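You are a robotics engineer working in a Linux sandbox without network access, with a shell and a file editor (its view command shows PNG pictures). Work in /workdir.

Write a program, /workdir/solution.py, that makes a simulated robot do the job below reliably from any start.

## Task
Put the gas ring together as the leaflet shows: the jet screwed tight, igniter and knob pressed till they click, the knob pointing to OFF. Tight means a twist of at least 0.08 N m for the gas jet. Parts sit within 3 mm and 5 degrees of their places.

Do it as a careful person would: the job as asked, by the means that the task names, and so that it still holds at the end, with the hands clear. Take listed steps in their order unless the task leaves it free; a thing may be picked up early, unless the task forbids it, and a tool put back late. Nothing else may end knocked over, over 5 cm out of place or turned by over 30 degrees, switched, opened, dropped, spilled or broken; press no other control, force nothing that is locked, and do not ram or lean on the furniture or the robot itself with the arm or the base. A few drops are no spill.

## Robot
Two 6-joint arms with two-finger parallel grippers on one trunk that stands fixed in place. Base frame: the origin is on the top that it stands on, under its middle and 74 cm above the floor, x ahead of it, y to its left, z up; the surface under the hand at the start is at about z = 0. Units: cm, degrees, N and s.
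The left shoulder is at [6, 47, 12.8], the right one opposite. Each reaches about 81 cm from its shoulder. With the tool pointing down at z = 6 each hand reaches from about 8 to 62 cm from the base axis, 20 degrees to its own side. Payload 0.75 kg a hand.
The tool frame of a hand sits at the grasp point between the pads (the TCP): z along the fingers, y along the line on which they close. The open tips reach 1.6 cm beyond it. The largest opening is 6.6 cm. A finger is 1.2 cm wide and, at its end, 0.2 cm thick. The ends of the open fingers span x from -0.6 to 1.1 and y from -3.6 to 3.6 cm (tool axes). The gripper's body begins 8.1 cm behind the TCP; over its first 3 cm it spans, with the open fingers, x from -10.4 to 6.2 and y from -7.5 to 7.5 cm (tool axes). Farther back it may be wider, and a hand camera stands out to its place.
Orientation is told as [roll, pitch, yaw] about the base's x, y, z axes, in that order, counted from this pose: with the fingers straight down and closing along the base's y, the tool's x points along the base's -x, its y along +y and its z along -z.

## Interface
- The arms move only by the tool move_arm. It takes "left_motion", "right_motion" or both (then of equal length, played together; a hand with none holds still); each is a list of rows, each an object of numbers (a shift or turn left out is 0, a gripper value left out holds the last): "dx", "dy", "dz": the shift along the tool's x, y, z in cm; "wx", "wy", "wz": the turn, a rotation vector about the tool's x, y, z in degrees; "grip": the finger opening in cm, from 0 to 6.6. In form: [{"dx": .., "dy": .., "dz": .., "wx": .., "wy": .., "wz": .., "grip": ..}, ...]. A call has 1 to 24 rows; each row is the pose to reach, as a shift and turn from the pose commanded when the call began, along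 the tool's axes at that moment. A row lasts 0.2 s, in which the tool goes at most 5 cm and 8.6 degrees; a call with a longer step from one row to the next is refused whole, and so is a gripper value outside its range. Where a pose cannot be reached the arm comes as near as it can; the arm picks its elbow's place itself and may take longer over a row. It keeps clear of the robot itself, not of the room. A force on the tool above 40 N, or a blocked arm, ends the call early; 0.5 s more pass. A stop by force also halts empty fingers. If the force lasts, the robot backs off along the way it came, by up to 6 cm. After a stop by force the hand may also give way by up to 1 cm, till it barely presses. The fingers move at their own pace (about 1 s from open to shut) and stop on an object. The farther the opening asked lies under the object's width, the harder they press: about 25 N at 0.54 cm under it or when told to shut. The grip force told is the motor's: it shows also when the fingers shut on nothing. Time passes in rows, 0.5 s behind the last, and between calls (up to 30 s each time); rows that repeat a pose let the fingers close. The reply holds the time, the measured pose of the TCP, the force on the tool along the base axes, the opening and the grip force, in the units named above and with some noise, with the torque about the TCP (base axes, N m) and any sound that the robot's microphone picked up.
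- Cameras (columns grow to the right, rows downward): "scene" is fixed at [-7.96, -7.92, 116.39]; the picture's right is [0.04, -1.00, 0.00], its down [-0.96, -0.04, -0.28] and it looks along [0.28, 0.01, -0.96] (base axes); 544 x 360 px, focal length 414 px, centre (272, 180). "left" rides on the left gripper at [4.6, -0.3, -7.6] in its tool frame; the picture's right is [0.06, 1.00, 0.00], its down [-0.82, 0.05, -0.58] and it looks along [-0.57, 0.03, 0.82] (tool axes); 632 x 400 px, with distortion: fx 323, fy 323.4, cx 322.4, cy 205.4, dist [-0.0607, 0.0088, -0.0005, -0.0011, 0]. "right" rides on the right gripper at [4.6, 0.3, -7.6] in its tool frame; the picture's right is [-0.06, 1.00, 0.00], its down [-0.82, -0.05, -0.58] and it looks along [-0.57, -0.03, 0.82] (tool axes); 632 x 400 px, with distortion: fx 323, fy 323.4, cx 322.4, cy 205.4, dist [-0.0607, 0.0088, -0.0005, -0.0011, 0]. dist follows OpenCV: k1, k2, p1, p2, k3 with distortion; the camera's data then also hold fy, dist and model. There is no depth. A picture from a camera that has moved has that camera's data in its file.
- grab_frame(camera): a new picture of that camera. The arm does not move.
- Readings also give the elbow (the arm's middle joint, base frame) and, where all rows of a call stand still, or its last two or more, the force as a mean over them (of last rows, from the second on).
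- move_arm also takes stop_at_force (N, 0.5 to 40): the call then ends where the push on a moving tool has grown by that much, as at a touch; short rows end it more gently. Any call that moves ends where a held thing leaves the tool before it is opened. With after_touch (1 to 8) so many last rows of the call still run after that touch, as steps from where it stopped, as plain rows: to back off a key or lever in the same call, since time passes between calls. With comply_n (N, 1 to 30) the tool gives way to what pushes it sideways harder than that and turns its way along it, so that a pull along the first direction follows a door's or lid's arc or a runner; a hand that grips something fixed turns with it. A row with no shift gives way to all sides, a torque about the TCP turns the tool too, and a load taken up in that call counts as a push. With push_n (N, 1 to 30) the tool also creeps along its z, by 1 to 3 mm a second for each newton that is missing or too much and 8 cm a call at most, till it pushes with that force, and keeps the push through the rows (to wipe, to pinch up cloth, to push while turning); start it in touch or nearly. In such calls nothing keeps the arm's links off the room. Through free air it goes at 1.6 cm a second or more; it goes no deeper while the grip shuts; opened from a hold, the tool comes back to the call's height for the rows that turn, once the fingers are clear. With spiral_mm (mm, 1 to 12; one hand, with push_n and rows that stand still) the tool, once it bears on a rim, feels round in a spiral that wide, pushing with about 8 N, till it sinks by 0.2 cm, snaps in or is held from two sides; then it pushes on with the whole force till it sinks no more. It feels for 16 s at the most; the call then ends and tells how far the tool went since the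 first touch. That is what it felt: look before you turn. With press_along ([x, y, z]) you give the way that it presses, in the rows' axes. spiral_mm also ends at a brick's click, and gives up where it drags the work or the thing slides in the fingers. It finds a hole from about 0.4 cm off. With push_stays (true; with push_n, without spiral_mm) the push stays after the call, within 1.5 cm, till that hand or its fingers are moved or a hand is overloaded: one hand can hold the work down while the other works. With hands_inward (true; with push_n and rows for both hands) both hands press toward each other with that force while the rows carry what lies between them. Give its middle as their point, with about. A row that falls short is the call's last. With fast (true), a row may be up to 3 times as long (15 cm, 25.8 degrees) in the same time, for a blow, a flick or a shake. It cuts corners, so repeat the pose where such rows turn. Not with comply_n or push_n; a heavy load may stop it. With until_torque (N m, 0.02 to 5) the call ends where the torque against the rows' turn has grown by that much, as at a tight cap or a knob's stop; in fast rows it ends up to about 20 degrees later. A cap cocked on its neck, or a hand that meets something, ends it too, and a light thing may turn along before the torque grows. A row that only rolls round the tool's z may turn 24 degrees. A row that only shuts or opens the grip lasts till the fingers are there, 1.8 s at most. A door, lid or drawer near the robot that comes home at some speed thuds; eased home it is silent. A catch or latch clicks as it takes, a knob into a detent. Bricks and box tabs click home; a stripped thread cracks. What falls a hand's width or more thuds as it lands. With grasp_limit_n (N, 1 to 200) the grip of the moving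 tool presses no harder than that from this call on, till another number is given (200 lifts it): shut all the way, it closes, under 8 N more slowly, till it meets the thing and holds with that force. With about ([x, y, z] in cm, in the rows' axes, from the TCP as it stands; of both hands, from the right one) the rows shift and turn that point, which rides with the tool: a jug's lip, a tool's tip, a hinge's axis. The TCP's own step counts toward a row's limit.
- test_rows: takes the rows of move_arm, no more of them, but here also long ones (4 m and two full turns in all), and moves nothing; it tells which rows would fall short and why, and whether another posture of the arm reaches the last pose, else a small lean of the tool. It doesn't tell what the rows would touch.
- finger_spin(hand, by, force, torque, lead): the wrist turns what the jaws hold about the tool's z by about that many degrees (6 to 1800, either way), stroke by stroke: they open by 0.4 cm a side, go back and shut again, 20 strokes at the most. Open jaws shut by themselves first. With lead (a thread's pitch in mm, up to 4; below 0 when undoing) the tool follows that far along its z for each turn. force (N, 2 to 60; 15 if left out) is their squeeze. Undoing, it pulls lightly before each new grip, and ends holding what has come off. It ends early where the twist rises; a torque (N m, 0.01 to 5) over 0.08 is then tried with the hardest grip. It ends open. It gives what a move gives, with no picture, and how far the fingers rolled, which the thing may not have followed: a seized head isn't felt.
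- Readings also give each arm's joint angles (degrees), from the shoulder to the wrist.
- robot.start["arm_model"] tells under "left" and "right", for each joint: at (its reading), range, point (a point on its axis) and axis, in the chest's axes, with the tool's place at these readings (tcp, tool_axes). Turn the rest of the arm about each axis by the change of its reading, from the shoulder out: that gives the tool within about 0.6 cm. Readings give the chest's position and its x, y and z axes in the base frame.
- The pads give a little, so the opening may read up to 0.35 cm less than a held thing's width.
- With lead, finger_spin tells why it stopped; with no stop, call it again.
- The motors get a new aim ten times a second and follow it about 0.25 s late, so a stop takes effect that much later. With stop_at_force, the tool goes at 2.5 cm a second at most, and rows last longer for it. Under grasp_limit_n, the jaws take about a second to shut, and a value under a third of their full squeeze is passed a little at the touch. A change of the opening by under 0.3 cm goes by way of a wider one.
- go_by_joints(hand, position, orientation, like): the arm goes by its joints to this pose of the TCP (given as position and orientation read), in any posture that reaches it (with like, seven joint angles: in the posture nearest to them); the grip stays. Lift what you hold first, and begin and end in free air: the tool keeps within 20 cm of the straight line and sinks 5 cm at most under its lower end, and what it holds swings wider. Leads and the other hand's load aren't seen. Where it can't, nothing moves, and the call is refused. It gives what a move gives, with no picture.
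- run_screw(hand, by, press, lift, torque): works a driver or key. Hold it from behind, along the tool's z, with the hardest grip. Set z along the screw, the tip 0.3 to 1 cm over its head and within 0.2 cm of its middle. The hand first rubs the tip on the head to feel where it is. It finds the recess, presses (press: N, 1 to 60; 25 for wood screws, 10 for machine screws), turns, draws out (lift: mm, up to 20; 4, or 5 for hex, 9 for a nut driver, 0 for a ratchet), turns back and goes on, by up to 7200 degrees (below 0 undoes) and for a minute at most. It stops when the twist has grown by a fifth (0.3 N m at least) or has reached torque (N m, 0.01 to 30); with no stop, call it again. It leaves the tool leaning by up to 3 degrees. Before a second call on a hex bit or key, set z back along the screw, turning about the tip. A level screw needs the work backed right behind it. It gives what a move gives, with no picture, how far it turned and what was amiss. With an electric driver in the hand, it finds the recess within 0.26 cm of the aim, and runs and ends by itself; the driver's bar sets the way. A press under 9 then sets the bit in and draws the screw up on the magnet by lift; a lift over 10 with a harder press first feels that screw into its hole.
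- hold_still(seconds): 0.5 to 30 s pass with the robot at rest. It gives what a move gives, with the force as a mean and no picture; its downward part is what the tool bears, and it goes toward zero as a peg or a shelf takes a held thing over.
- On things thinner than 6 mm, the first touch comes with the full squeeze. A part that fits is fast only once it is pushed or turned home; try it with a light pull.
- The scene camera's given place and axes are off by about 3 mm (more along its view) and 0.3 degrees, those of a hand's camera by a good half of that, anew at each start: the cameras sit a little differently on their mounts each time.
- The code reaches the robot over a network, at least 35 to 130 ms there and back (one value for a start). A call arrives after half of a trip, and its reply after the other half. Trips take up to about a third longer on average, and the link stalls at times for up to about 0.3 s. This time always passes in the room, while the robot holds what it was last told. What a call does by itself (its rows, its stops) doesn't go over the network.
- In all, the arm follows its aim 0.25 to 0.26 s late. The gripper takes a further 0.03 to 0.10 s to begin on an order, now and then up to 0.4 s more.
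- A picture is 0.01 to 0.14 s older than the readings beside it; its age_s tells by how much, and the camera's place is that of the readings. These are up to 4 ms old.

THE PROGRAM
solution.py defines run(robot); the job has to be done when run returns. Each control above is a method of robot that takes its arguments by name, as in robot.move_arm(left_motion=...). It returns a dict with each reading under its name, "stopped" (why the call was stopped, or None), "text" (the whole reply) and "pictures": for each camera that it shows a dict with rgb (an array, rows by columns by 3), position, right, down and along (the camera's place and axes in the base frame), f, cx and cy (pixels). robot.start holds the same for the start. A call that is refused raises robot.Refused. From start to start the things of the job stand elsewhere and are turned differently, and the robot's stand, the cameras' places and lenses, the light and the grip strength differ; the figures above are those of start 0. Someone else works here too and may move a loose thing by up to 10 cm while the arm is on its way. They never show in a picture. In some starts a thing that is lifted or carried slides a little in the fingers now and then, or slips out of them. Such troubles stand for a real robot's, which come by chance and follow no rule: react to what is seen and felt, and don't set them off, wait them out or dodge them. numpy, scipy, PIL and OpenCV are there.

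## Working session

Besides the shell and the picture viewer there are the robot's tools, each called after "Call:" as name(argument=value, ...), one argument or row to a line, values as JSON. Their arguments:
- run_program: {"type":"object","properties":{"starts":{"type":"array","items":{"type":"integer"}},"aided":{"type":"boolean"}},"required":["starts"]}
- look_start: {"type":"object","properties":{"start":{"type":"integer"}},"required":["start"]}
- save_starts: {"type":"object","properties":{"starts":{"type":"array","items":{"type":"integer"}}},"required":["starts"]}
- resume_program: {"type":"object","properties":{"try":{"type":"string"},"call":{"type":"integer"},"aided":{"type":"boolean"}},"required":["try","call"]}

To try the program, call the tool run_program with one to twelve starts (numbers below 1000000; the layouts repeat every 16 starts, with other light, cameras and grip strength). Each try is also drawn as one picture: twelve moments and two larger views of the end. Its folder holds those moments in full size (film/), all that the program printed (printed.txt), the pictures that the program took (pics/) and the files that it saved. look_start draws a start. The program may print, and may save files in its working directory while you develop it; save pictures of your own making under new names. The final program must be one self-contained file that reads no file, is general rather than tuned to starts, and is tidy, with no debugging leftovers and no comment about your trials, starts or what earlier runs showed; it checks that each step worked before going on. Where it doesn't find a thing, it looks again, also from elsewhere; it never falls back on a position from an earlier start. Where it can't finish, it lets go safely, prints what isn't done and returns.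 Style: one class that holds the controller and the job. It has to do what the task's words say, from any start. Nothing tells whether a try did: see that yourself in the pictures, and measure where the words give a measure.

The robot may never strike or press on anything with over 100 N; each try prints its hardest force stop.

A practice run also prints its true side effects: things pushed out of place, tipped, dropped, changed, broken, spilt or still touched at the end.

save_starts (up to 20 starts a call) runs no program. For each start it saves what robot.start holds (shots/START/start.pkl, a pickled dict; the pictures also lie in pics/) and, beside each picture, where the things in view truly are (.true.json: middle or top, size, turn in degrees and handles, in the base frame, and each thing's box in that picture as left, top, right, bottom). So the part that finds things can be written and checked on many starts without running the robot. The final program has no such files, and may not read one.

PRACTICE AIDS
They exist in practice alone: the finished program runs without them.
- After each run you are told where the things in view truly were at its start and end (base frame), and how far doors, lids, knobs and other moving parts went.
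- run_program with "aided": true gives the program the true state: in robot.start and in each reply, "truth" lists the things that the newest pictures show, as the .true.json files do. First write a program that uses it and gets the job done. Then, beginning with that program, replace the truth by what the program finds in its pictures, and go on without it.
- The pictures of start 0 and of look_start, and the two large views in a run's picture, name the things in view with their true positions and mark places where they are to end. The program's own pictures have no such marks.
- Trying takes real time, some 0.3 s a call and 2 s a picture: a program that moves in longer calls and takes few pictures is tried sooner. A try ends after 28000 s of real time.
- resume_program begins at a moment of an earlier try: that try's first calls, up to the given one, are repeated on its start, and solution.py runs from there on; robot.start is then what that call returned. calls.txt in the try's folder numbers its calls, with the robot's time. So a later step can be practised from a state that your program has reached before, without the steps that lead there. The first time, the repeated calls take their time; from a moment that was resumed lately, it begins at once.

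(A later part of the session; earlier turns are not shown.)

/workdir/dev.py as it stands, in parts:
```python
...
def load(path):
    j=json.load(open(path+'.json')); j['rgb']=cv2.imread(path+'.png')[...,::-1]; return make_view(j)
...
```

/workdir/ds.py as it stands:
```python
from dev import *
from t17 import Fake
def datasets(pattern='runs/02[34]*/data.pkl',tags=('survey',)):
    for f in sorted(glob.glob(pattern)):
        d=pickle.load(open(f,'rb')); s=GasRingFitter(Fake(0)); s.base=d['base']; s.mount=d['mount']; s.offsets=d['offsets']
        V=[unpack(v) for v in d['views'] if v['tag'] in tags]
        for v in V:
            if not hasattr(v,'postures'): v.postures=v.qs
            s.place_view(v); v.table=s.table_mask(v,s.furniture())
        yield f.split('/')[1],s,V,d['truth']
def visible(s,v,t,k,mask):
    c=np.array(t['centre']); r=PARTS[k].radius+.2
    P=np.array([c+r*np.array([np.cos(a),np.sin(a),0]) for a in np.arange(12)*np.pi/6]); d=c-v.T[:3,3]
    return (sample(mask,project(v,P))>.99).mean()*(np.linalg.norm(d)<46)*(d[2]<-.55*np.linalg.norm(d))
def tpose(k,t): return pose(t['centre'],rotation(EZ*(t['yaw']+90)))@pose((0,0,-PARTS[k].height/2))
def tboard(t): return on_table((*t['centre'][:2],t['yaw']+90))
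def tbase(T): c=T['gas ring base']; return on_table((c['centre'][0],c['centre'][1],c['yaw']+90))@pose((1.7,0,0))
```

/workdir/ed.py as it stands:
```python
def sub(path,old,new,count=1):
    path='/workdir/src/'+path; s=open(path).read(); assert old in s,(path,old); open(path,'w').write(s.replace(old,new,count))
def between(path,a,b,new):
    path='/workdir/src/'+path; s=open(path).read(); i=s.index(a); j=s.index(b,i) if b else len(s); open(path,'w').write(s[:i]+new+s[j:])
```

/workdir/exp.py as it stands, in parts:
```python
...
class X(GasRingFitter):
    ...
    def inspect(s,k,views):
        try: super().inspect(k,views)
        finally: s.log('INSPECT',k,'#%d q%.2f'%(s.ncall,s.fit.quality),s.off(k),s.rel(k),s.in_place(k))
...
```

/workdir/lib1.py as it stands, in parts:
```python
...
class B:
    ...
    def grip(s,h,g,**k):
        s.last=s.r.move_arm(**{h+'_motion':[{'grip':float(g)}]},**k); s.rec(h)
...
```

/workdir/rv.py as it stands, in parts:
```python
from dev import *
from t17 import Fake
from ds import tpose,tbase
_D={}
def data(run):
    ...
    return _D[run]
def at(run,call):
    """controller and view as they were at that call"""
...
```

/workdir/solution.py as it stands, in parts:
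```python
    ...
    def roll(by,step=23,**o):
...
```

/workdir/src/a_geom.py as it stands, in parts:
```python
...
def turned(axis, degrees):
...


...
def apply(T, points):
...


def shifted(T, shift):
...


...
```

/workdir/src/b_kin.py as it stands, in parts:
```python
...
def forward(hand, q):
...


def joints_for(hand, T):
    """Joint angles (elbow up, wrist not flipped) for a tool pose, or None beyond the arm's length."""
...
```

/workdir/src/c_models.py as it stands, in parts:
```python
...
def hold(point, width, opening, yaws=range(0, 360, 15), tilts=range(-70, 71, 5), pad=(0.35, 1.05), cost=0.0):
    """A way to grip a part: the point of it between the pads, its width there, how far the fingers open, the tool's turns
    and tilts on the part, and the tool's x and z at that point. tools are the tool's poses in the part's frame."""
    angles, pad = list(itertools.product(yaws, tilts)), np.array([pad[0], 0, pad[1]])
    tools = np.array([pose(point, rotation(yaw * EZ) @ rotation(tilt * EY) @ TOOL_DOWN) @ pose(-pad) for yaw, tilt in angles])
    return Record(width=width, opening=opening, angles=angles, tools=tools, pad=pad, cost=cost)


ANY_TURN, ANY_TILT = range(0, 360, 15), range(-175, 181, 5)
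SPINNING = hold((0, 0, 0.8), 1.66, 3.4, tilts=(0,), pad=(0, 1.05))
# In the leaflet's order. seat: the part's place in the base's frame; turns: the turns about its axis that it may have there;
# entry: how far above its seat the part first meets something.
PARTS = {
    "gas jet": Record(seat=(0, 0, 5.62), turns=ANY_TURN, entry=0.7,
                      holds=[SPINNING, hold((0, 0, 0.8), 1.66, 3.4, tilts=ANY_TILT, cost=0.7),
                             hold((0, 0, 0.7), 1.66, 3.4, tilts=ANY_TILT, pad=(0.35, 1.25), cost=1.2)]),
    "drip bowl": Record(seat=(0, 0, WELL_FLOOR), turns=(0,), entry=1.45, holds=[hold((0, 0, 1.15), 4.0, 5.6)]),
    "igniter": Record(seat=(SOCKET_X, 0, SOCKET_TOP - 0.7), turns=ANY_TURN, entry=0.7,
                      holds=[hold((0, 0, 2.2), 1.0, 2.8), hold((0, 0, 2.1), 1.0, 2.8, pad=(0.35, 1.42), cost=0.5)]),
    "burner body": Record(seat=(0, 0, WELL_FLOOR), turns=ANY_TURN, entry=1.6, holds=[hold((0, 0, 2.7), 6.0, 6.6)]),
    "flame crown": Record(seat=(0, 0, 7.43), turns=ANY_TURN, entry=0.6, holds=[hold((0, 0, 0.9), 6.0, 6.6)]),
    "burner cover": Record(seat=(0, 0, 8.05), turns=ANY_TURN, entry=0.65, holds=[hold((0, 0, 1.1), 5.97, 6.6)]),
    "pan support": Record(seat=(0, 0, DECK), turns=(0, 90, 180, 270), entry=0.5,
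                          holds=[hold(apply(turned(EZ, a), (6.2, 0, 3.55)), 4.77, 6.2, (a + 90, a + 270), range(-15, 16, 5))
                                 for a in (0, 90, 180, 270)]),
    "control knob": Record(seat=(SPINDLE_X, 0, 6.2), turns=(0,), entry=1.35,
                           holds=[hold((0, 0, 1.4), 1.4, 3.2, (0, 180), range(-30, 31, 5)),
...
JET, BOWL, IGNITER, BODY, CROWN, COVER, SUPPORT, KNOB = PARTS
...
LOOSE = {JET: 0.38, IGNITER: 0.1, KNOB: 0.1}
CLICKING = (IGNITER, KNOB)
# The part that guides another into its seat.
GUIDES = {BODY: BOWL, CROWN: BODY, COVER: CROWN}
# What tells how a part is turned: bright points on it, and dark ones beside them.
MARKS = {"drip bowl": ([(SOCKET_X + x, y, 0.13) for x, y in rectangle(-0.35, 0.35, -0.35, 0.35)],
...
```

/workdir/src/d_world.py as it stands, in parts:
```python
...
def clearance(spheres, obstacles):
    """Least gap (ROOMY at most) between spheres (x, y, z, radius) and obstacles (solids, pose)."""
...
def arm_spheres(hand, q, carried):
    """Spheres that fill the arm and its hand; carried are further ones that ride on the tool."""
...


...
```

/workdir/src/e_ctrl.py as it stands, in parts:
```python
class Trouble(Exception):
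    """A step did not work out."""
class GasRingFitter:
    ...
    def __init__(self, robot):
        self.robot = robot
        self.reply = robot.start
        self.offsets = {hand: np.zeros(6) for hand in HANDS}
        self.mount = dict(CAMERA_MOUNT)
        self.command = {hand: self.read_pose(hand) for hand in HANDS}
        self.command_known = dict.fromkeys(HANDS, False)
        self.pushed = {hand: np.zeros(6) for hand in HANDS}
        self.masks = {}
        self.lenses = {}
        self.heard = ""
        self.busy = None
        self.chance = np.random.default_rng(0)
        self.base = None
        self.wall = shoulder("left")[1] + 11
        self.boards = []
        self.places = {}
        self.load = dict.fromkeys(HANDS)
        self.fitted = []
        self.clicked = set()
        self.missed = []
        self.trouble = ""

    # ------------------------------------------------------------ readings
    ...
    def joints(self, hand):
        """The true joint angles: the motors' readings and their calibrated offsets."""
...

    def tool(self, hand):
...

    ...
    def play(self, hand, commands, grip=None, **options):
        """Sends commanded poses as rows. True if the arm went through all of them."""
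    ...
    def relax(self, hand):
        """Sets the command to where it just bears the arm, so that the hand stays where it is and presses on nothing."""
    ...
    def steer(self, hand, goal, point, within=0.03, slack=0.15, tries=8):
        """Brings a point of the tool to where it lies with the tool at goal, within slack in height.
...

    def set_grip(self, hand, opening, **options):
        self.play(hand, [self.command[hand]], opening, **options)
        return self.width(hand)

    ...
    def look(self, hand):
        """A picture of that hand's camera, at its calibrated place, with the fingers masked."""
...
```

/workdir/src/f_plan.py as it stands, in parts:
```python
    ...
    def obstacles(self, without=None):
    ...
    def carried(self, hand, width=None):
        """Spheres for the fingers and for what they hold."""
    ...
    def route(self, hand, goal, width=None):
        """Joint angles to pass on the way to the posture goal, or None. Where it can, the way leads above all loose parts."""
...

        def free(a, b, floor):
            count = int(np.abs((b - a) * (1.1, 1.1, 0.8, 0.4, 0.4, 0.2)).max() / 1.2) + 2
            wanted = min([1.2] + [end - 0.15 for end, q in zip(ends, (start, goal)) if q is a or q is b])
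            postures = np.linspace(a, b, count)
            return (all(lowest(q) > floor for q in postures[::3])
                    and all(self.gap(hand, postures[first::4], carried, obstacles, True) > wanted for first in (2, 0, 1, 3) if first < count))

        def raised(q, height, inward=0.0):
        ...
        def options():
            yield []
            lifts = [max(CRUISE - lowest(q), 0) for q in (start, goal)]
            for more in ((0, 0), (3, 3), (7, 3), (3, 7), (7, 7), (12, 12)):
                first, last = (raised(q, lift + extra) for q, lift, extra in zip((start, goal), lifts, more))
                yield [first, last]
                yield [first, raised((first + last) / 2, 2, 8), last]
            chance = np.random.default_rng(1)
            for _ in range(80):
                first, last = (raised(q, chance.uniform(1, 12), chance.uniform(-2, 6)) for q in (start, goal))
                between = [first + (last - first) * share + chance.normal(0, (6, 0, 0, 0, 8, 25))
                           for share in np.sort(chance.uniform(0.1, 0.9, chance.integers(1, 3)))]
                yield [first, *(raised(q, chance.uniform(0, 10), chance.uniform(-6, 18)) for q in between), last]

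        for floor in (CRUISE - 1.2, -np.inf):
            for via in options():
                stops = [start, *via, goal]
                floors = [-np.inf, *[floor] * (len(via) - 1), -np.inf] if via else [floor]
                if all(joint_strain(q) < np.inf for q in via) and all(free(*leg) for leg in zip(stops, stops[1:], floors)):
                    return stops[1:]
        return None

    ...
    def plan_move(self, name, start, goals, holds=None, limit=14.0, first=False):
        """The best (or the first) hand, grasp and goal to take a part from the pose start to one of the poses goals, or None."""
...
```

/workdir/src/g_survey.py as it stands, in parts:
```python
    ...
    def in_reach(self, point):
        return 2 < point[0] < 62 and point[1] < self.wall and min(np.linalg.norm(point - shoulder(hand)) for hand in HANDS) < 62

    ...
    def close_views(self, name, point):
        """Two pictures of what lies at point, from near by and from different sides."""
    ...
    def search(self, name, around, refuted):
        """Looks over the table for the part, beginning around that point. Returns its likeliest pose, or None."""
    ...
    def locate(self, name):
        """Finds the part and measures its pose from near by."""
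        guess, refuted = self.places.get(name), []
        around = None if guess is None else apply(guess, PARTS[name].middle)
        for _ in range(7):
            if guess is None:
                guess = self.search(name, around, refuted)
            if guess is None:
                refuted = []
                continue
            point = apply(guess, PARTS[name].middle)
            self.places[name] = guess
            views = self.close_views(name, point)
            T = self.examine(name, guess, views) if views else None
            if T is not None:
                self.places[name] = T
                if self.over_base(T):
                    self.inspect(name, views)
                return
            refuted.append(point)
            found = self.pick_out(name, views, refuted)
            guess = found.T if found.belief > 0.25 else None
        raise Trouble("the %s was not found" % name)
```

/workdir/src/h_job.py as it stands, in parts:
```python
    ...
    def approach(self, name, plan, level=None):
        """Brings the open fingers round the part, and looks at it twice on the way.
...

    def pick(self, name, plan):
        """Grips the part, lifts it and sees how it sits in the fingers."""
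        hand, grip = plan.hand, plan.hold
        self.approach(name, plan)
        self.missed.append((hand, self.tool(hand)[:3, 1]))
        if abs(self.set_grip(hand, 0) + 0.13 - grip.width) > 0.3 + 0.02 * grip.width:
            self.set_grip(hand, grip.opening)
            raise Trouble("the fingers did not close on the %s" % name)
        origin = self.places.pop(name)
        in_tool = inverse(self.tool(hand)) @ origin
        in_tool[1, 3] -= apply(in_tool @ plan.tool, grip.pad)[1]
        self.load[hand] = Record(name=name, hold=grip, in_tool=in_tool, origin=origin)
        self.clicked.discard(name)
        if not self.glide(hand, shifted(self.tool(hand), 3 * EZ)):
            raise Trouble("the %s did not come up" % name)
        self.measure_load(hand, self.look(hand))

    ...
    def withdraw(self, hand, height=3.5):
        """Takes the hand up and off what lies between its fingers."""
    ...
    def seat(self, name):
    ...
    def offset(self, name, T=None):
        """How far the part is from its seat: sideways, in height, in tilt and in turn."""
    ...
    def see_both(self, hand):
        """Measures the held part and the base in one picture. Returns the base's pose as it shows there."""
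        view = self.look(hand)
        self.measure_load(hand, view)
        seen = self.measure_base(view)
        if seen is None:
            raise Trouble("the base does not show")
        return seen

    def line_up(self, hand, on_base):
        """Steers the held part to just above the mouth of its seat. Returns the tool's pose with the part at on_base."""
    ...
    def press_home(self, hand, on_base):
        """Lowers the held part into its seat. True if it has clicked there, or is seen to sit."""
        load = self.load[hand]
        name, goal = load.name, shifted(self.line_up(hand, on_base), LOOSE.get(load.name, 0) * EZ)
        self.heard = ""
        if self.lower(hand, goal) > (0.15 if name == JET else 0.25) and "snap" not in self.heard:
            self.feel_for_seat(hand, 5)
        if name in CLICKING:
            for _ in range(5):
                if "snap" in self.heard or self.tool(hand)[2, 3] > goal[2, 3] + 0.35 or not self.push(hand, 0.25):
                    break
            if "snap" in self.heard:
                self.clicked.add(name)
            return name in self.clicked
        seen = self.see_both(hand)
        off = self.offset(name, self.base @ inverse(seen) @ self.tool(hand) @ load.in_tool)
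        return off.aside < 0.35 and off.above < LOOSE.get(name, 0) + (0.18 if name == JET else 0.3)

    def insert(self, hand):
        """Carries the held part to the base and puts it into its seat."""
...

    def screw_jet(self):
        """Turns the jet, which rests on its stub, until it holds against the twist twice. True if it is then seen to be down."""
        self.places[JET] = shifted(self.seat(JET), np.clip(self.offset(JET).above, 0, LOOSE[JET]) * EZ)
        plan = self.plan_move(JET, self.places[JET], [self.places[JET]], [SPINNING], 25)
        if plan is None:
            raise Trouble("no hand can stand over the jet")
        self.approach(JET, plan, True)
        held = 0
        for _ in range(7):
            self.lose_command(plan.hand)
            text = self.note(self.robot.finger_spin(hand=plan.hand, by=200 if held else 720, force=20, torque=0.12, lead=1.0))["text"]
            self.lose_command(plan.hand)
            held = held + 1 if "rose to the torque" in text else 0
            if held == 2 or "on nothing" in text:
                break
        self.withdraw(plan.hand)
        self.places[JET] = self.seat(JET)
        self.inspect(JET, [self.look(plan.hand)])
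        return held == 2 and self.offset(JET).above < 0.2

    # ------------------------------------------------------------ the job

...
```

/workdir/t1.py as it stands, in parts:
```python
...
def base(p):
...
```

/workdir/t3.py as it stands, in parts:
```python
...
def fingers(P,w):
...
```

```bash
cd /workdir; cut -c1-170 runs/028_start2/log.txt | head -90
```

```text
start q6 24.9 lag -0.16 pad [0.27 -0.19 1.08] #116 F[2.00 -3.30 -0.10] w3.40 Tq -0.04 0.35] y-16.0 t0 [35.00 4.00]
shut q6 143.9 lag -0.47 pad [0.03 -0.21 1.23] #118 F[-2.50 2.30 0.40] w1.59 Tq -0.01 0.45] y-14.0 t0 [35.00 4.00]
  turned True q6 -143.5 lag 0.40 pad [0.24 -0.07 1.11] #119 F[-1.20 3.50 0.20] w1.58 Tq 0.02 0.25] y60.0 t0 [35.00 4.00]
open q6 -143.7 lag 0.20 pad [0.29 -0.04 1.12] #120 F[0.90 -0.60 0.30] w2.59 Tq -0.02 0.25] y60.0 t0 [35.00 4.00]
shut q6 143.8 lag -0.36 pad [-0.00 -0.23 1.19] #122 F[-1.80 2.10 -0.40] w1.58 Tq -0.01 0.25] y65.0 t0 [35.00 4.00]
  turned True q6 -143.9 lag 0.31 pad [0.25 -0.08 1.09] #123 F[-1.70 1.50 -1.40] w1.59 Tq 0.02 0.15] y138.0 t0 [35.00 4.00]
open q6 -144.2 lag 0.01 pad [0.30 -0.04 1.10] #124 F[-0.70 0.90 -0.60] w2.54 Tq 0.03 0.15] y138.0 t0 [35.00 4.00]
shut q6 143.8 lag -0.42 pad [0.03 -0.22 1.12] #126 F[-1.20 0.40 -0.40] w1.56 Tq 0.03 0.15] y142.0 t0 [35.00 4.00]
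  turned True q6 -143.5 lag 0.54 pad [0.23 -0.04 1.05] #127 F[0.10 1.60 -1.90] w1.56 Tq -0.01 0.05] y216.0 t0 [35.00 4.00]
open q6 -143.8 lag 0.25 pad [0.30 -0.01 1.05] #128 F[0.60 0.40 -1.00] w2.57 Tq 0.05 0.05] y216.0 t0 [35.00 4.00]
shut q6 143.5 lag -0.60 pad [0.03 -0.16 1.10] #130 F[-0.40 0.80 -0.40] w1.56 Tq 0.0 0.05] y216.0 t0 [35.00 4.00]
    #131 t=264.6 ['stopped in row 22 (left hand): the torque grew by the amount asked; the commanded pose is now the measured one']
  turned False q6 -92.3 lag 0.00 pad [0.19 0.13 1.02] #131 F[-0.30 1.40 0.30] w1.56 Tq -0.15 0.05] y-23.0 t0 [35.00 4.00]
open q6 -91.5 lag 0.80 pad [0.19 0.13 1.02] #132 F[1.10 0.00 1.00] w2.58 Tq -0.03 0.05] y-23.0 t0 [35.00 4.00]
shut q6 -64.4 lag -0.04 pad [0.08 0.14 1.05] #136 F[-0.10 1.00 0.00] w1.56 Tq 0.04 0.05] y-23.0 t0 [35.00 4.00]
    slow q6 -64.6 lag 1.26 pad [0.08 0.14 1.05] #137 F[0.40 -1.20 0.90] w1.56 Tq 0.13 0.05] y-23.0 t0 [35.00 4.00]
    slow q6 -66.1 lag 1.26 pad [0.10 0.15 1.04] #138 F[-1.80 2.30 0.10] w1.59 Tq 0.11 0.05] y-24.0 t0 [35.00 4.00]
    slow q6 -67.5 lag 1.36 pad [0.10 0.15 1.05] #139 F[-2.40 2.60 -0.20] w1.59 Tq 0.16 0.05] y-25.0 t0 [35.00 4.00]
    slow q6 -69.0 lag 1.36 pad [0.11 0.15 1.04] #140 F[-1.50 1.00 -0.50] w1.59 Tq 0.14 0.05] y-26.0 t0 [35.00 4.00]
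    slow q6 -70.8 lag 1.07 pad [0.11 0.14 1.05] #141 F[-0.40 0.90 -0.40] w1.59 Tq 0.16 0.05] y-27.0 t0 [35.00 4.00]
    slow q6 -72.4 lag 0.97 pad [0.12 0.14 1.04] #142 F[-0.90 3.60 -0.60] w1.59 Tq 0.16 0.05] y-29.0 t0 [35.00 4.00]
    slow q6 -73.9 lag 0.97 pad [0.12 0.14 1.04] #143 F[-2.00 2.10 0.20] w1.59 Tq 0.16 0.05] y-30.0 t0 [35.00 4.00]
    slow q6 -75.2 lag 1.17 pad [0.13 0.15 1.05] #144 F[-2.00 3.00 0.80] w1.59 Tq 0.16 0.05] y-30.0 t0 [35.00 4.00]
    slow q6 -76.2 lag 1.67 pad [0.14 0.16 1.04] #145 F[0.10 -1.00 0.40] w1.59 Tq 0.18 0.05] y-30.0 t0 [35.00 4.00]
    slow q6 -78.1 lag 1.37 pad [0.16 0.18 1.06] #146 F[-1.00 2.20 0.30] w1.59 Tq 0.2 0.05] y-30.0 t0 [35.00 4.00]
open q6 -79.4 lag 0.08 pad [0.24 0.05 1.05] #147 F[-1.00 0.70 -0.40] w2.55 Tq -0.03 0.05] y-30.0 t0 [35.00 4.00]
shut q6 143.8 lag -0.21 pad [0.04 0.09 1.07] #149 F[-2.20 2.60 -0.10] w1.57 Tq 0.02 0.05] y-30.0 t0 [35.00 4.00]
    #150 t=283.4 ['stopped in row 2 (left hand): the torque grew by the amount asked; the commanded pose is now the measured one']
  turned False q6 142.9 lag 0.00 pad [0.04 0.06 1.07] #150 F[0.50 -0.20 -0.50] w1.58 Tq -0.07 0.05] y-29.0 t0 [35.00 4.00]
open q6 143.3 lag 0.40 pad [0.04 0.07 1.07] #151 F[1.10 -0.40 0.30] w2.58 Tq -0.02 0.05] y-29.0 t0 [35.00 4.00]
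shut q6 170.6 lag 0.16 pad [-0.01 0.07 1.14] #155 F[-2.30 1.40 0.50] w1.62 Tq 0.02 0.05] y-29.0 t0 [35.00 4.00]
    slow q6 170.1 lag 1.16 pad [-0.01 0.07 1.13] #156 F[-1.50 1.50 -0.50] w1.62 Tq 0.13 0.05] y-30.0 t0 [35.00 4.00]
    slow q6 168.7 lag 1.26 pad [-0.01 0.07 1.14] #157 F[-0.50 1.30 0.10] w1.62 Tq 0.19 0.05] y-30.0 t0 [35.00 4.00]
    slow q6 167.0 lag 1.16 pad [-0.01 0.07 1.14] #158 F[-1.20 1.20 -0.30] w1.62 Tq 0.17 0.05] y-30.0 t0 [35.00 4.00]
    slow q6 165.3 lag 0.96 pad [-0.01 0.07 1.14] #159 F[-1.10 0.20 0.00] w1.62 Tq 0.16 0.05] y-30.0 t0 [35.00 4.00]
    slow q6 163.7 lag 0.85 pad [0.00 0.07 1.14] #160 F[-0.80 -0.40 1.50] w1.62 Tq 0.14 0.05] y-30.0 t0 [35.00 4.00]
    slow q6 162.4 lag 1.05 pad [0.00 0.07 1.14] #161 F[-0.30 1.10 0.20] w1.61 Tq 0.12 0.05] y-30.0 t0 [35.00 4.00]
    slow q6 160.6 lag 0.75 pad [0.00 0.08 1.14] #162 F[-1.10 1.10 -0.30] w1.61 Tq 0.08 0.05] y-30.0 t0 [35.00 4.00]
    slow q6 159.1 lag 0.75 pad [0.00 0.08 1.15] #163 F[-0.90 1.80 0.60] w1.61 Tq 0.06 0.05] y-30.0 t0 [35.00 4.00]
    slow q6 157.6 lag 0.75 pad [0.01 0.08 1.15] #164 F[-0.80 1.20 0.00] w1.61 Tq 0.09 0.05] y-30.0 t0 [35.00 4.00]
    slow q6 156.1 lag 0.74 pad [0.01 0.08 1.15] #165 F[0.20 0.00 0.20] w1.57 Tq 0.1 0.05] y-30.0 t0 [35.00 4.00]
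open q6 155.5 lag 0.14 pad [-0.01 0.10 1.16] #166 F[-1.20 2.40 -0.90] w2.55 Tq 0.02 0.05] y-30.0 t0 [35.00 4.00]
shut q6 143.8 lag -0.04 pad [0.02 0.06 1.17] #168 F[-1.70 1.60 0.20] w1.56 Tq -0.01 0.05] y-30.0 t0 [35.00 4.00]
    #169 t=300.1 ['stopped in row 2 (left hand): the torque grew by the amount asked; the commanded pose is now the measured one']
  turned False q6 143.0 lag 0.00 pad [0.02 0.04 1.17] #169 F[0.50 0.40 -0.20] w1.56 Tq -0.05 0.05] y-30.0 t0 [35.00 4.00]
open q6 143.4 lag 0.40 pad [0.02 0.04 1.17] #170 F[1.50 -1.30 0.30] w2.55 Tq 0.0 0.05] y-30.0 t0 [35.00 4.00]
shut q6 170.6 lag 0.06 pad [0.00 0.06 1.27] #174 F[-1.80 1.30 0.20] w1.58 Tq 0.02 0.05] y-30.0 t0 [35.00 4.00]
    slow q6 170.2 lag 1.16 pad [0.00 0.06 1.27] #175 F[-2.00 2.00 0.90] w1.58 Tq 0.14 0.05] y-30.0 t0 [35.00 4.00]
    slow q6 168.7 lag 1.16 pad [0.00 0.06 1.27] #176 F[-0.10 0.40 -0.80] w1.58 Tq 0.15 0.05] y-30.0 t0 [35.00 4.00]
    slow q6 167.2 lag 1.16 pad [0.00 0.05 1.27] #177 F[-1.10 0.40 0.00] w1.58 Tq 0.14 0.05] y-30.0 t0 [35.00 4.00]
    slow q6 165.7 lag 1.15 pad [0.00 0.05 1.27] #178 F[-0.60 0.60 0.20] w1.58 Tq 0.16 0.05] y-30.0 t0 [35.00 4.00]
    slow q6 164.0 lag 1.05 pad [0.00 0.05 1.27] #179 F[-0.30 0.40 -0.70] w1.58 Tq 0.12 0.05] y-30.0 t0 [35.00 4.00]
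    slow q6 162.3 lag 0.85 pad [0.01 0.05 1.27] #180 F[0.10 0.30 0.00] w1.58 Tq 0.11 0.05] y-30.0 t0 [35.00 4.00]
    slow q6 161.0 lag 1.05 pad [0.01 0.05 1.27] #181 F[-1.00 0.60 -0.60] w1.57 Tq 0.12 0.05] y-30.0 t0 [35.00 4.00]
    slow q6 159.0 lag 0.55 pad [0.01 0.04 1.28] #182 F[0.00 0.90 0.60] w1.57 Tq 0.14 0.05] y-30.0 t0 [35.00 4.00]
    slow q6 157.5 lag 0.54 pad [0.01 0.04 1.28] #183 F[-1.00 0.60 -0.70] w1.57 Tq 0.09 0.05] y-30.0 t0 [35.00 4.00]
    slow q6 156.0 lag 0.55 pad [0.01 0.04 1.28] #184 F[-1.50 1.10 -0.30] w1.56 Tq 0.08 0.05] y-30.0 t0 [35.00 4.00]
open q6 155.6 lag 0.15 pad [0.01 0.04 1.28] #185 F[-1.30 1.70 0.10] w2.55 Tq -0.02 0.05] y-30.0 t0 [35.00 4.00]
```

```bash
cd /workdir; cat > /tmp/e1.py <<'EOF'
import sys; sys.path.insert(0,'/workdir')
from ed import *
between('h_job.py','    def screw_jet(self):','    # ------------------------------------------------------------ the job','''    def grip_jet(self, hand):
        """Winds the wrist back with open fingers, centres them on the jet and shuts them."""
        if not self.command_known[hand]:
            self.relax(hand)
        self.roll(hand, SIDE[hand] * self.joints(hand)[5] - STROKE / 2, 23)
        T = self.tool(hand)
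        goal = shifted(T, apply(self.places[JET], SPINNING.point) - apply(T, SPINNING.pad))
        self.steer(hand, goal, SPINNING.pad, 0.12, 0.15, 2)
        if not self.shut_on(hand, SPINNING):
            raise Trouble("the fingers did not close on the gas jet")

    def twist(self, hand):
        """Turns on a little, slowly. Returns the twist that this takes."""
        twists = []
        for _ in range(7):
            self.roll(hand, 1.5, 1.5)
            twists.append(self.reply[hand + "_wrist_torque"][2])
        return np.mean(twists[1:])

    def screw_jet(self):
        """Turns the jet, which rests on its stub, until it holds firm in one fresh grip after another.
        True if it is then seen to be down."""
        above = np.clip(self.offset(JET).above, 0, LOOSE[JET])
        self.places[JET] = shifted(self.seat(JET), above * EZ)
        plan = self.plan_move(JET, self.places[JET], [self.places[JET]], [SPINNING], 25)
        if plan is None:
            raise Trouble("no hand can stand over the gas jet")
        hand, firm, stalled, done = plan.hand, 0, False, 0.0
        self.approach(JET, plan, True)
        for _ in range(16):
            self.grip_jet(hand)
            firm = firm + 1 if stalled and self.twist(hand) > FIRM else 0
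            if not firm:
                before = self.joints(hand)[5]
                stalled = not self.roll(hand, STROKE, 12, until_torque=0.06)
                stroke = abs(self.joints(hand)[5] - before)
                done += stroke
                self.places[JET] = shifted(self.places[JET], -min(above, LOOSE[JET] * stroke / THREAD) * EZ)
                above = max(above - LOOSE[JET] * stroke / THREAD, 0)
            self.set_grip(hand, SPINNING.width + 1.0)
            if firm >= (2 if done > 0.9 * THREAD else 4):
                break
        self.withdraw(hand)
        self.inspect(JET, [self.look(hand)])
        return firm >= 2 and self.offset(JET).above < 0.2

''')
sub('h_job.py','''        if abs(self.set_grip(hand, 0) + 0.13 - grip.width) > 0.3 + 0.02 * grip.width:
            self.set_grip(hand, grip.opening)
            raise''','''        if not self.shut_on(hand, grip):
            raise''')
sub('h_job.py','''    def pick(self, name, plan):''','''    def shut_on(self, hand, grip):
        """Shuts the fingers. True if they stop at the width of this grip; else they open again."""
        if abs(self.set_grip(hand, 0) + 0.13 - grip.width) < 0.3 + 0.02 * grip.width:
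            return True
        self.set_grip(hand, grip.opening)
        return False

    def pick(self, name, plan):''')
sub('e_ctrl.py','''    def set_grip(self''','''    def roll(self, hand, degrees, step, **options):
        """Turns the last joint alone; above zero, it turns a screw in."""
        count = int(np.ceil(max(abs(degrees) / step, 1)))
        return self.play(hand, [self.command[hand] @ turned(EZ, degrees * (i + 1) / count) for i in range(count)], **options)

    def set_grip(self''')
sub('c_models.py','return Record(width=width, opening=opening,','return Record(point=point, width=width, opening=opening,')
sub('c_models.py','CLICKING = (IGNITER, KNOB)\n','''CLICKING = (IGNITER, KNOB)
# The wrist's stroke and the length of the jet's thread in degrees, and the twist (N m) that the wrist reads on a tight jet at least.
STROKE, THREAD, FIRM = 288, 1080, 0.1
''')
sub('c_models.py','''# entry: how far above its seat the part first meets something.''','''# entry: how far above its seat the part first meets something; home: how far above its rest it surely has gone in.''')
for a,b in (('turns=ANY_TURN, entry=0.7,\n                      holds=[SPINNING','turns=ANY_TURN, entry=0.7, home=0.15,\n                      holds=[SPINNING'),
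            ('entry=1.45,','entry=1.45, home=0.5,'),('turns=ANY_TURN, entry=0.7,\n                      holds=[hold((0, 0, 2.2)','turns=ANY_TURN, entry=0.7, home=0.25,\n                      holds=[hold((0, 0, 2.2)'),
            ('entry=1.6,','entry=1.6, home=0.6,'),('entry=0.6,','entry=0.6, home=0.33,'),('entry=0.65,','entry=0.65, home=0.4,'),('entry=0.5,','entry=0.5, home=0.28,'),('entry=1.35,','entry=1.35, home=0.25,')):
    sub('c_models.py',a,b)
sub('h_job.py','> (0.15 if name == JET else 0.25) and','> PARTS[name].home and')
sub('h_job.py','''off.above < LOOSE.get(name, 0) + (0.18 if name == JET else 0.3)''','''off.above < LOOSE.get(name, 0) + PARTS[name].home + 0.03''')
sub('h_job.py','''        if seen is None:
            raise Trouble("the base does not show")
        return seen

    def line_up''','''        if seen is None and self.load[hand].name != BOWL:
            raise Trouble("the base does not show")
        return self.base if seen is None else seen

    def line_up''')
sub('h_job.py','''Returns the base's pose as it shows there."""''','''Returns the base's pose as it shows there;
        behind the bowl, which may hide it, the base is taken to stand where it was last seen."""''')
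# search budget
sub('g_survey.py','''        for _ in range(7):
            if guess is None:
                guess = self.search(name, around, refuted)
''','''        for _ in range(7):
            if guess is None and self.searches < 6:
                self.searches += 1
                guess = self.search(name, around, refuted)
''')
sub('e_ctrl.py','        self.missed = []\n','        self.missed = []\n        self.searches = 0\n')
sub('h_job.py','        self.missed = []\n','        self.missed, self.searches = [], 0\n')
sub('g_survey.py','''        return 2 < point[0] < 62 and point[1] < self.wall and min(''','''        across = point[1] - self.base[1, 3]
        return 2 < point[0] < 62 and -62 < across and point[1] < self.wall and min(''')
EOF
python3 /tmp/e1.py; python3 - <<'EOF'
import pickle,numpy as np
L=pickle.load(open('/workdir/layouts.pkl','rb'))
print(type(L), len(L))
x=L[0] if not isinstance(L,dict) else L[list(L)[0]]
print(x if not isinstance(x,dict) else list(x.items())[:3])
EOF
```

```text
<class 'dict'> 16
[('gas ring base', {'name': 'gas ring base', 'centre': [35.0, -6.0, 3.8], 'size': [23.0, 27.6, 7.5], 'yaw': -90.0, 'tilt': 0, 'foot_top_z': [0.0, 7.5], 'box': [-11, -10, 262, 213]}), ('drip bowl', {'name': 'drip bowl', 'centre': [45.4, -42.7, 1.9], 'size': [15.2, 15.2, 1.7], 'yaw': -170.0, 'tilt': 0, 'foot_top_z': [1.0, 2.7]}), ('burner body', {'name': 'burner body', 'centre': [17.5, -25.4, 1.7], 'size': [6.0, 6.0, 3.4], 'yaw': -56.0, 'tilt': 0, 'foot_top_z': [0.0, 3.4]})]
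```

```bash
cd /workdir; python3 - <<'EOF'
import pickle,numpy as np
L=pickle.load(open('/workdir/layouts.pkl','rb'))
for s,x in L.items():
    b=x['gas ring base']
    print(s,b['centre'][:2],b['yaw'],'|',' '.join('%s(%.0f,%.0f%s)'%(k.split()[-1][:4],v['centre'][0],v['centre'][1]-b['centre'][1],' t%d'%v['tilt'] if v['tilt'] else '') for k,v in x.items() if k!='gas ring base' and 'centre' in v))
EOF
grep -n "no free" -B6 -A3 runs/026_start9/log.txt | cut -c1-200 | head -50
```

```text
0 [35.0, -6.0] -90.0 | bowl(45,-37) body(18,-19) crow(22,-38) cove(25,-49 t5) supp(41,39 t3) jet(23,46 t89) knob(15,39) boar(34,31) boar(34,-33) leaf(62,3) igni(17,4)
1 [30.0, -6.0] -90.0 | bowl(39,-38) body(13,-18) crow(30,-51) cove(10,-7) supp(36,30) jet(16,22) knob(18,47 t22) boar(32,32) leaf(57,2) boar(28,-28) igni(14,30)
2 [35.0, 4.0] -90.0 | bowl(49,-40) body(29,-36) crow(19,-25 t13) cove(22,-45) supp(34,35) jet(16,20) igni(31,15) knob(17,9) boar(37,-32) leaf(60,0) boar(34,30)
3 [35.0, -1.5] -92.0 | bowl(36,-45) body(20,-30) crow(14,-10) cove(22,-45) supp(37,30) igni(45,15 t90) knob(21,16) boar(34,-33) boar(33,32) leaf(60,0) jet(29,48 t143)
4 [35.0, -6.0] -90.0 | bowl(49,-34) body(15,-6) crow(18,-18 t11) cove(16,-29) supp(44,36 t3) jet(17,26) knob(39,21) boar(36,-29) boar(36,33) leaf(61,-0) igni(16,18)
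5 [34.3, 4.7] -90.0 | bowl(35,-50 t7) body(50,-33) crow(21,-37 t13) cove(20,-29) supp(34,29) jet(34,49) knob(46,42) boar(38,32) leaf(61,-0) boar(37,-34)
6 [34.3, -6.2] -88.0 | bowl(48,-35) body(32,-23) crow(20,-35 t17) cove(19,-28) supp(40,35) jet(16,10) igni(34,17) knob(14,34) boar(34,32) leaf(61,0) boar(36,-34)
7 [30.0, 4.0] -90.0 | bowl(34,-25) body(24,-46 t57) crow(37,-40) cove(10,-13) supp(32,24) jet(13,29) knob(25,45 t23) boar(32,30) leaf(56,0) boar(32,-30) igni(21,40)
8 [28.3, -6.3] -92.0 | bowl(39,-41) body(21,-43) crow(24,-25) cove(14,-19 t19) supp(37,36 t3) jet(33,16) knob(11,21) boar(30,31) boar(29,-32) leaf(56,1) igni(20,41)
9 [35.0, -6.0] -90.0 | bowl(45,-40) body(25,-21) crow(10,-9) cove(20,-35 t5) supp(44,32) knob(26,41) boar(37,-30) boar(37,31) leaf(60,0) jet(20,23) igni(22,45)
10 [35.0, 4.0] -90.0 | bowl(32,-23) body(13,-30) crow(18,-19 t12) cove(24,-45) supp(39,27) jet(20,23) knob(21,40) boar(35,29) boar(34,-30) leaf(61,-4)
11 [33.7, -6.4] -92.0 | bowl(38,-24) body(31,-47) crow(20,-25 t19) cove(22,-46 t5) supp(40,33) knob(25,43) boar(36,-30) boar(36,34) leaf(60,0) igni(29,50) jet(18,44)
12 [35.0, -1.0] -90.0 | bowl(40,-22) body(18,-28) crow(14,-13) cove(18,-37) supp(36,28) jet(18,15) knob(25,49) boar(36,-29) boar(34,32) leaf(62,0)
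13 [35.0, 9.0] -90.0 | bowl(45,-34) body(16,-30) crow(31,-42) cove(21,-16) supp(41,31) jet(16,26) igni(38,17) knob(22,30) boar(37,33) boar(36,-30) leaf(60,0)
14 [35.0, -5.8] -92.0 | bowl(48,-36) body(30,-23) crow(19,-30 t19) cove(32,-41) supp(42,34 t3) jet(40,18) knob(18,44) boar(35,-30) boar(34,30) leaf(62,0) igni(17,7)
15 [33.8, 8.3] -91.0 | bowl(52,-37) body(18,-25) crow(30,-19) cove(25,-44) supp(38,28) jet(22,20) igni(23,46 t90) knob(16,19) boar(37,-30) boar(34,30) leaf(61,1)
6-    burner cover [20.37 -41.18 0.54] err[-0.10 -0.30 0.33] T6/5
7-    burner body [25.03 -27.19 0.88] err[-0.54 -0.12 -0.15] T8/0
8-    control knob [25.26 34.47 1.06] err[-0.33 -0.35 0.01] T1/0 y0
9-    gas jet [20.09 16.57 0.93] err[-0.36 -0.22 -0.14] T7/0
10-    igniter [21.83 38.68 -0.05] err[-0.55 -0.03 -0.07] T1/0
11-CHECKPOINT 76 gas jet t=141 real=184
12:!! TROUBLE in try_part #76 no free way for the left arm
13:!! TROUBLE in try_part #77 no free way for the left arm
14:!! TROUBLE in try_part #78 no free way for the left arm
15-located gas jet #83 [20.19 16.31 1.00] err[-0.30 -0.37 -0.07] T1/0
16-approach gas jet left tilt -20 cost 3.1 pad [0.35 1.05] goal [36.40 -6.30 5.62] T0 real=224
17-  down q0.81 err[-0.32 -0.36 0.04] T0/0 miss [-0.04 -0.04 -0.10 0.29 0.19 -0.09] #92 F[0.30 -1.10 0.30] w3.40
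--
205-  search burner cover #1315-1377 [25.83 -71.45 -0.05] err[-10.74 -65.14 -8.15] T3/0
206-  examine failed burner cover #1382 2 [25.83 -71.45 -0.05] err[-10.74 -65.14 -8.15] T3/0
207-  search burner cover #1382-1445 False 
208-  search burner cover #1445-1504 False 
209-!! TROUBLE in try_part #1504 the burner cover was not found
210-  examine failed burner cover #1508 2 [25.83 -71.45 -0.05] err[-10.74 -65.14 -8.15] T3/0
211:!! TROUBLE in try_part #1531 no free way for the left arm
212-  examine failed burner cover #1537 2 [25.83 -71.45 -0.05] err[-10.74 -65.14 -8.15] T3/0
213-  search burner cover #1537-1591 [37.24 -71.37 0.05] err[0.67 -65.08 -8.05] T3/0
214-  examine failed burner cover #1597 2 [37.24 -71.37 0.05] err[0.67 -65.08 -8.05] T3/0
```

```bash
cd /workdir; cat t17.py | head -30; cat > /tmp/t.py <<'EOF'
import sys; sys.path.insert(0,'/workdir')
from rv import *
d=data('026_start9'); calls=[v['call'] for v in d['views']]; print(calls[:30])
c=max(c for c in calls if c<=76); s,v=at('026_start9',c)
st=pickle.load(open('runs/026_start9/state_76.pkl','rb')); vars(s).update({k:st[k] for k in 'base wall boards places lenses'.split()})
s.width=lambda h: 6.6
print(v.hand,v.postures,s.wall)
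h='left'; q=s.joints(h); print(forward(h,q)[:3,3])
for o in s.obstacles(): print(o[0][0].colour, clearance(arm_spheres(h,q,s.carried(h)),[o]))
print(s.gap(h,[q],s.carried(h),s.obstacles(),True))
EOF
python3 /tmp/t.py; sed -n 74,80p runs/026_start9/calls.txt | cut -c1-200
```

```text
from dev import *
class Fake:
    def __init__(s,st): s.start=pickle.load(open(f'/workdir/shots/{st}/start.pkl','rb'))
def world(s,T,heading_=0):
    c=T['gas ring base']; s.base=pose((c['centre'][0]+1.7,c['centre'][1],0),rotation(EZ*(c['yaw']+90))); s.wall=c['centre'][1]+65
    s.boards=[pose((*t['centre'][:2],0),rotation(EZ*(t['yaw']+90))) for k,t in T.items() if 'board' in k]; s.places={}
    for k in PARTS:
        if k in T:
            t=T[k]; c=np.array(t['centre']); ly=t['tilt']>40
            s.places[k]=resting(k,rotation(EZ*(heading_ if ly else t['yaw']+90))@rotation(EY*t['tilt']*ly),c,relief(s.surfaces(k),c,PARTS[k].radius*1.45+2))
if __name__=='__main__':
  ALL=pickle.load(open('layouts.pkl','rb'))
  for st in map(int,sys.argv[1:]):
    s=GasRingFitter(Fake(st)); world(s,ALL[st]); out=[]; t=time.time()
    for k,p in PARTS.items():
        seat=s.base@pose(p.seat)
        if k in s.places:
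            b=s.plan_move(k,s.places[k],[seat]); tl=tilt_of(s.places[k])
            out.append(f"{k[-4:]}"+(f"(T{tl:.0f}/{ALL[st][k]['tilt']})" if max(tl,ALL[st][k]['tilt'])>1 else '')+':'+(f"{b.hand[0]}{b.tilt} c{b.cost:.1f}" if b else 'NONE'))
        s.places[k]=seat
    print(st,' | '.join(out),round(time.time()-t))
[7, 9, 11, 13, 16, 18, 20, 22, 25, 28, 30, 32, 35, 37, 40, 42, 45, 47, 49, 52, 55, 58, 61, 63, 65, 67, 70, 73, 76, 81]
left {'left': array([ 12.27, -30.75, 127.22, -12.77,  80.83,  78.26]), 'right': array([ 11.89, -11.57, 104.63,  -0.03,  87.03,  11.68])} 57.5
[27.08 46.88 18.81]
wood 1.5
white 1.5
blue 1.5
blue 1.5
black 1.5
black 1.5
brass 1.5
black 1.5
steel 1.5
black 1.5
brass 1.5
white 1.5
wall 1.1624272623703376
robot 1.5
paper 1.5
1.1624272623703376
74 138.4 s move_arm
75 140.7 s move_arm
76 140.8 s grab_frame
77 172.1 s move_arm
78 175.1 s move_arm
79 178.2 s move_arm
80 182.5 s move_arm
```

```bash
cd /workdir; cat >> /tmp/t.py <<'EOF'
s.busy='left'
def trav(hand,goal,grip=None):
    q=joints_for(hand,goal); t=time.time(); r=s.route(hand,q,grip); print(hand,q,goal[:3,3],s.gap(hand,[q],s.carried(hand,grip),s.obstacles(),True),None if r is None else len(r),time.time()-t)
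    a=s.joints(hand)
    for x in np.linspace(a,q,8): print('  ',x,min((round(clearance(arm_spheres(hand,x,s.carried(hand)),[o]),2),o[0][0].colour) for o in s.obstacles()))
    raise SystemExit
s.travel=trav
s.close_views(JET,apply(s.places[JET],PARTS[JET].middle))
EOF
python3 /tmp/t.py | tail -10
```

```text
1.1624272623703376
left [ 67.06   1.84 120.41  -0.    57.74  37.06] [18.6  17.23  6.61] 1.5 None 1.375898838043213
   [ 12.27 -30.75 127.22 -12.77  80.83  78.26] (np.float64(1.16), 'wall')
   [ 20.1  -26.09 126.24 -10.95  77.54  72.38] (np.float64(1.44), 'wall')
   [ 27.92 -21.44 125.27  -9.12  74.24  66.49] (np.float64(0.85), 'wall')
   [ 35.75 -16.78 124.3   -7.3   70.94  60.6 ] (np.float64(0.92), 'wall')
   [ 43.58 -12.12 123.33  -5.47  67.64  54.72] (1.5, 'black')
   [ 51.4   -7.47 122.36  -3.65  64.34  48.83] (1.5, 'black')
   [ 59.23  -2.81 121.38  -1.82  61.04  42.94] (1.5, 'black')
   [ 67.06   1.84 120.41  -0.    57.74  37.06] (1.5, 'black')
```

```bash
cd /workdir; cat > /tmp/e2.py <<'EOF'
import sys; sys.path.insert(0,'/workdir')
from ed import *
sub('f_plan.py','''                yield [first, raised((first + last) / 2, 2, 8), last]
''','''                yield [first, raised((first + last) / 2, 2, 8), last]
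                yield [first, raised((first + last) / 2, 0, -7), last]
''')
sub('f_plan.py','def free(a, b, floor):','def free(a, b, floor, margin):')
sub('f_plan.py','wanted = min([1.2] +','wanted = min([margin] +')
sub('f_plan.py','''        for floor in (CRUISE - 1.2, -np.inf):''','''        for floor, margin in ((CRUISE - 1.2, 1.2), (CRUISE - 1.2, 0.6), (-np.inf, 1.2), (-np.inf, 0.4)):''')
sub('f_plan.py','all(free(*leg) for','all(free(*leg, margin) for')
EOF
python3 /tmp/e2.py; python3 /tmp/t.py | tail -9 | head -2; grep -h "survey:" runs/026_start*/log.txt | cut -c1-100; cat t46.py; grep -n "cover" runs/026_start9/log.txt | head -20 | cut -c1-150
```

```text
left [ 67.06   1.84 120.41  -0.    57.74  37.06] [18.6  17.23  6.61] 1.5 4 0.725297212600708
   [ 12.27 -30.75 127.22 -12.77  80.83  78.26] (np.float64(1.16), 'wall')
survey: wall-base 63.4 boards 2 missing []
survey: wall-base 63.8 boards 2 missing []
from rv import *
import exp
def err(v,k,T):
    t=v.truth[k]; B=tbase(v.truth); 
    return 'err%s T%.0f/%s'%(exp.f2(apply(T,PARTS[k].middle)-t['centre']),tilt_of(T),t['tilt'])+('' if PARTS[k].round else ' y%.0f'%wrap(heading(T[:2,0])-t['yaw']-90,90 if k==SUPPORT else 360))
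for run in sys.argv[2:]:
  last=None
  for p in data(run)['views']:
    s,v=at(run,p['call']); l=s.load[v.hand]
    if not l or sys.argv[1] not in l.name: last=None; continue
    if last is not None: l.in_tool=last
    t=time.time()
    try: f=s.measure_load(v.hand,v); print(p['call'],'q%.2f'%f.quality,exp.f2(f.step),err(v,l.name,f.T),'%.1fs'%(time.time()-t))
    except Trouble as e: print(p['call'],e)
    if l.name!=COVER: last=l.in_tool
6:    burner cover [20.37 -41.18 0.54] err[-0.10 -0.30 0.33] T6/5
130:CHECKPOINT 305 burner cover t=815 real=975
131:located burner cover #309 [20.02 -41.09 0.21] err[-0.44 -0.21 0.01] T5/5
132:approach burner cover right tilt 15 cost 1.0 pad [0.35 1.05] goal [36.24 -6.72 8.05] T0 real=983
160:!! TROUBLE in try_part #343 the burner cover does not show between the fingers
163:located burner cover #359 [19.87 -41.12 0.18] err[-0.49 -0.23 -0.02] T5/5
164:approach burner cover right tilt 10 cost 2.5 pad [0.35 1.05] goal [36.19 -6.85 8.05] T0 real=1221
180:INSPECT burner cover #384 q0.29 SEEN [0.07 0.06 0.26] y-15.2 t4.1 TRUE [0.10 0.10 0.05] y82.0 t0 False
181:!! TROUBLE in try_part #384 the burner cover does not show where it was put
182:  examine failed burner cover #388 2 [36.25 -6.66 8.31] err[-0.30 -0.37 0.21] T4/0
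183:  search burner cover #388-446 [51.34 -71.97 -0.08] err[14.67 -65.66 -8.19] T6/0
184:  examine failed burner cover #451 2 [51.34 -71.97 -0.08] err[14.67 -65.66 -8.19] T6/0
185:  search burner cover #451-507 False 
186:  search burner cover #507-569 False 
187:  search burner cover #569-618 False 
188:  search burner cover #618-675 False 
189:  search burner cover #675-737 False 
190:!! TROUBLE in try_part #737 the burner cover was not found
191:  examine failed burner cover #742 2 [51.34 -71.97 -0.08] err[14.67 -65.66 -8.19] T6/0
192:  search burner cover #742-807 False 
```

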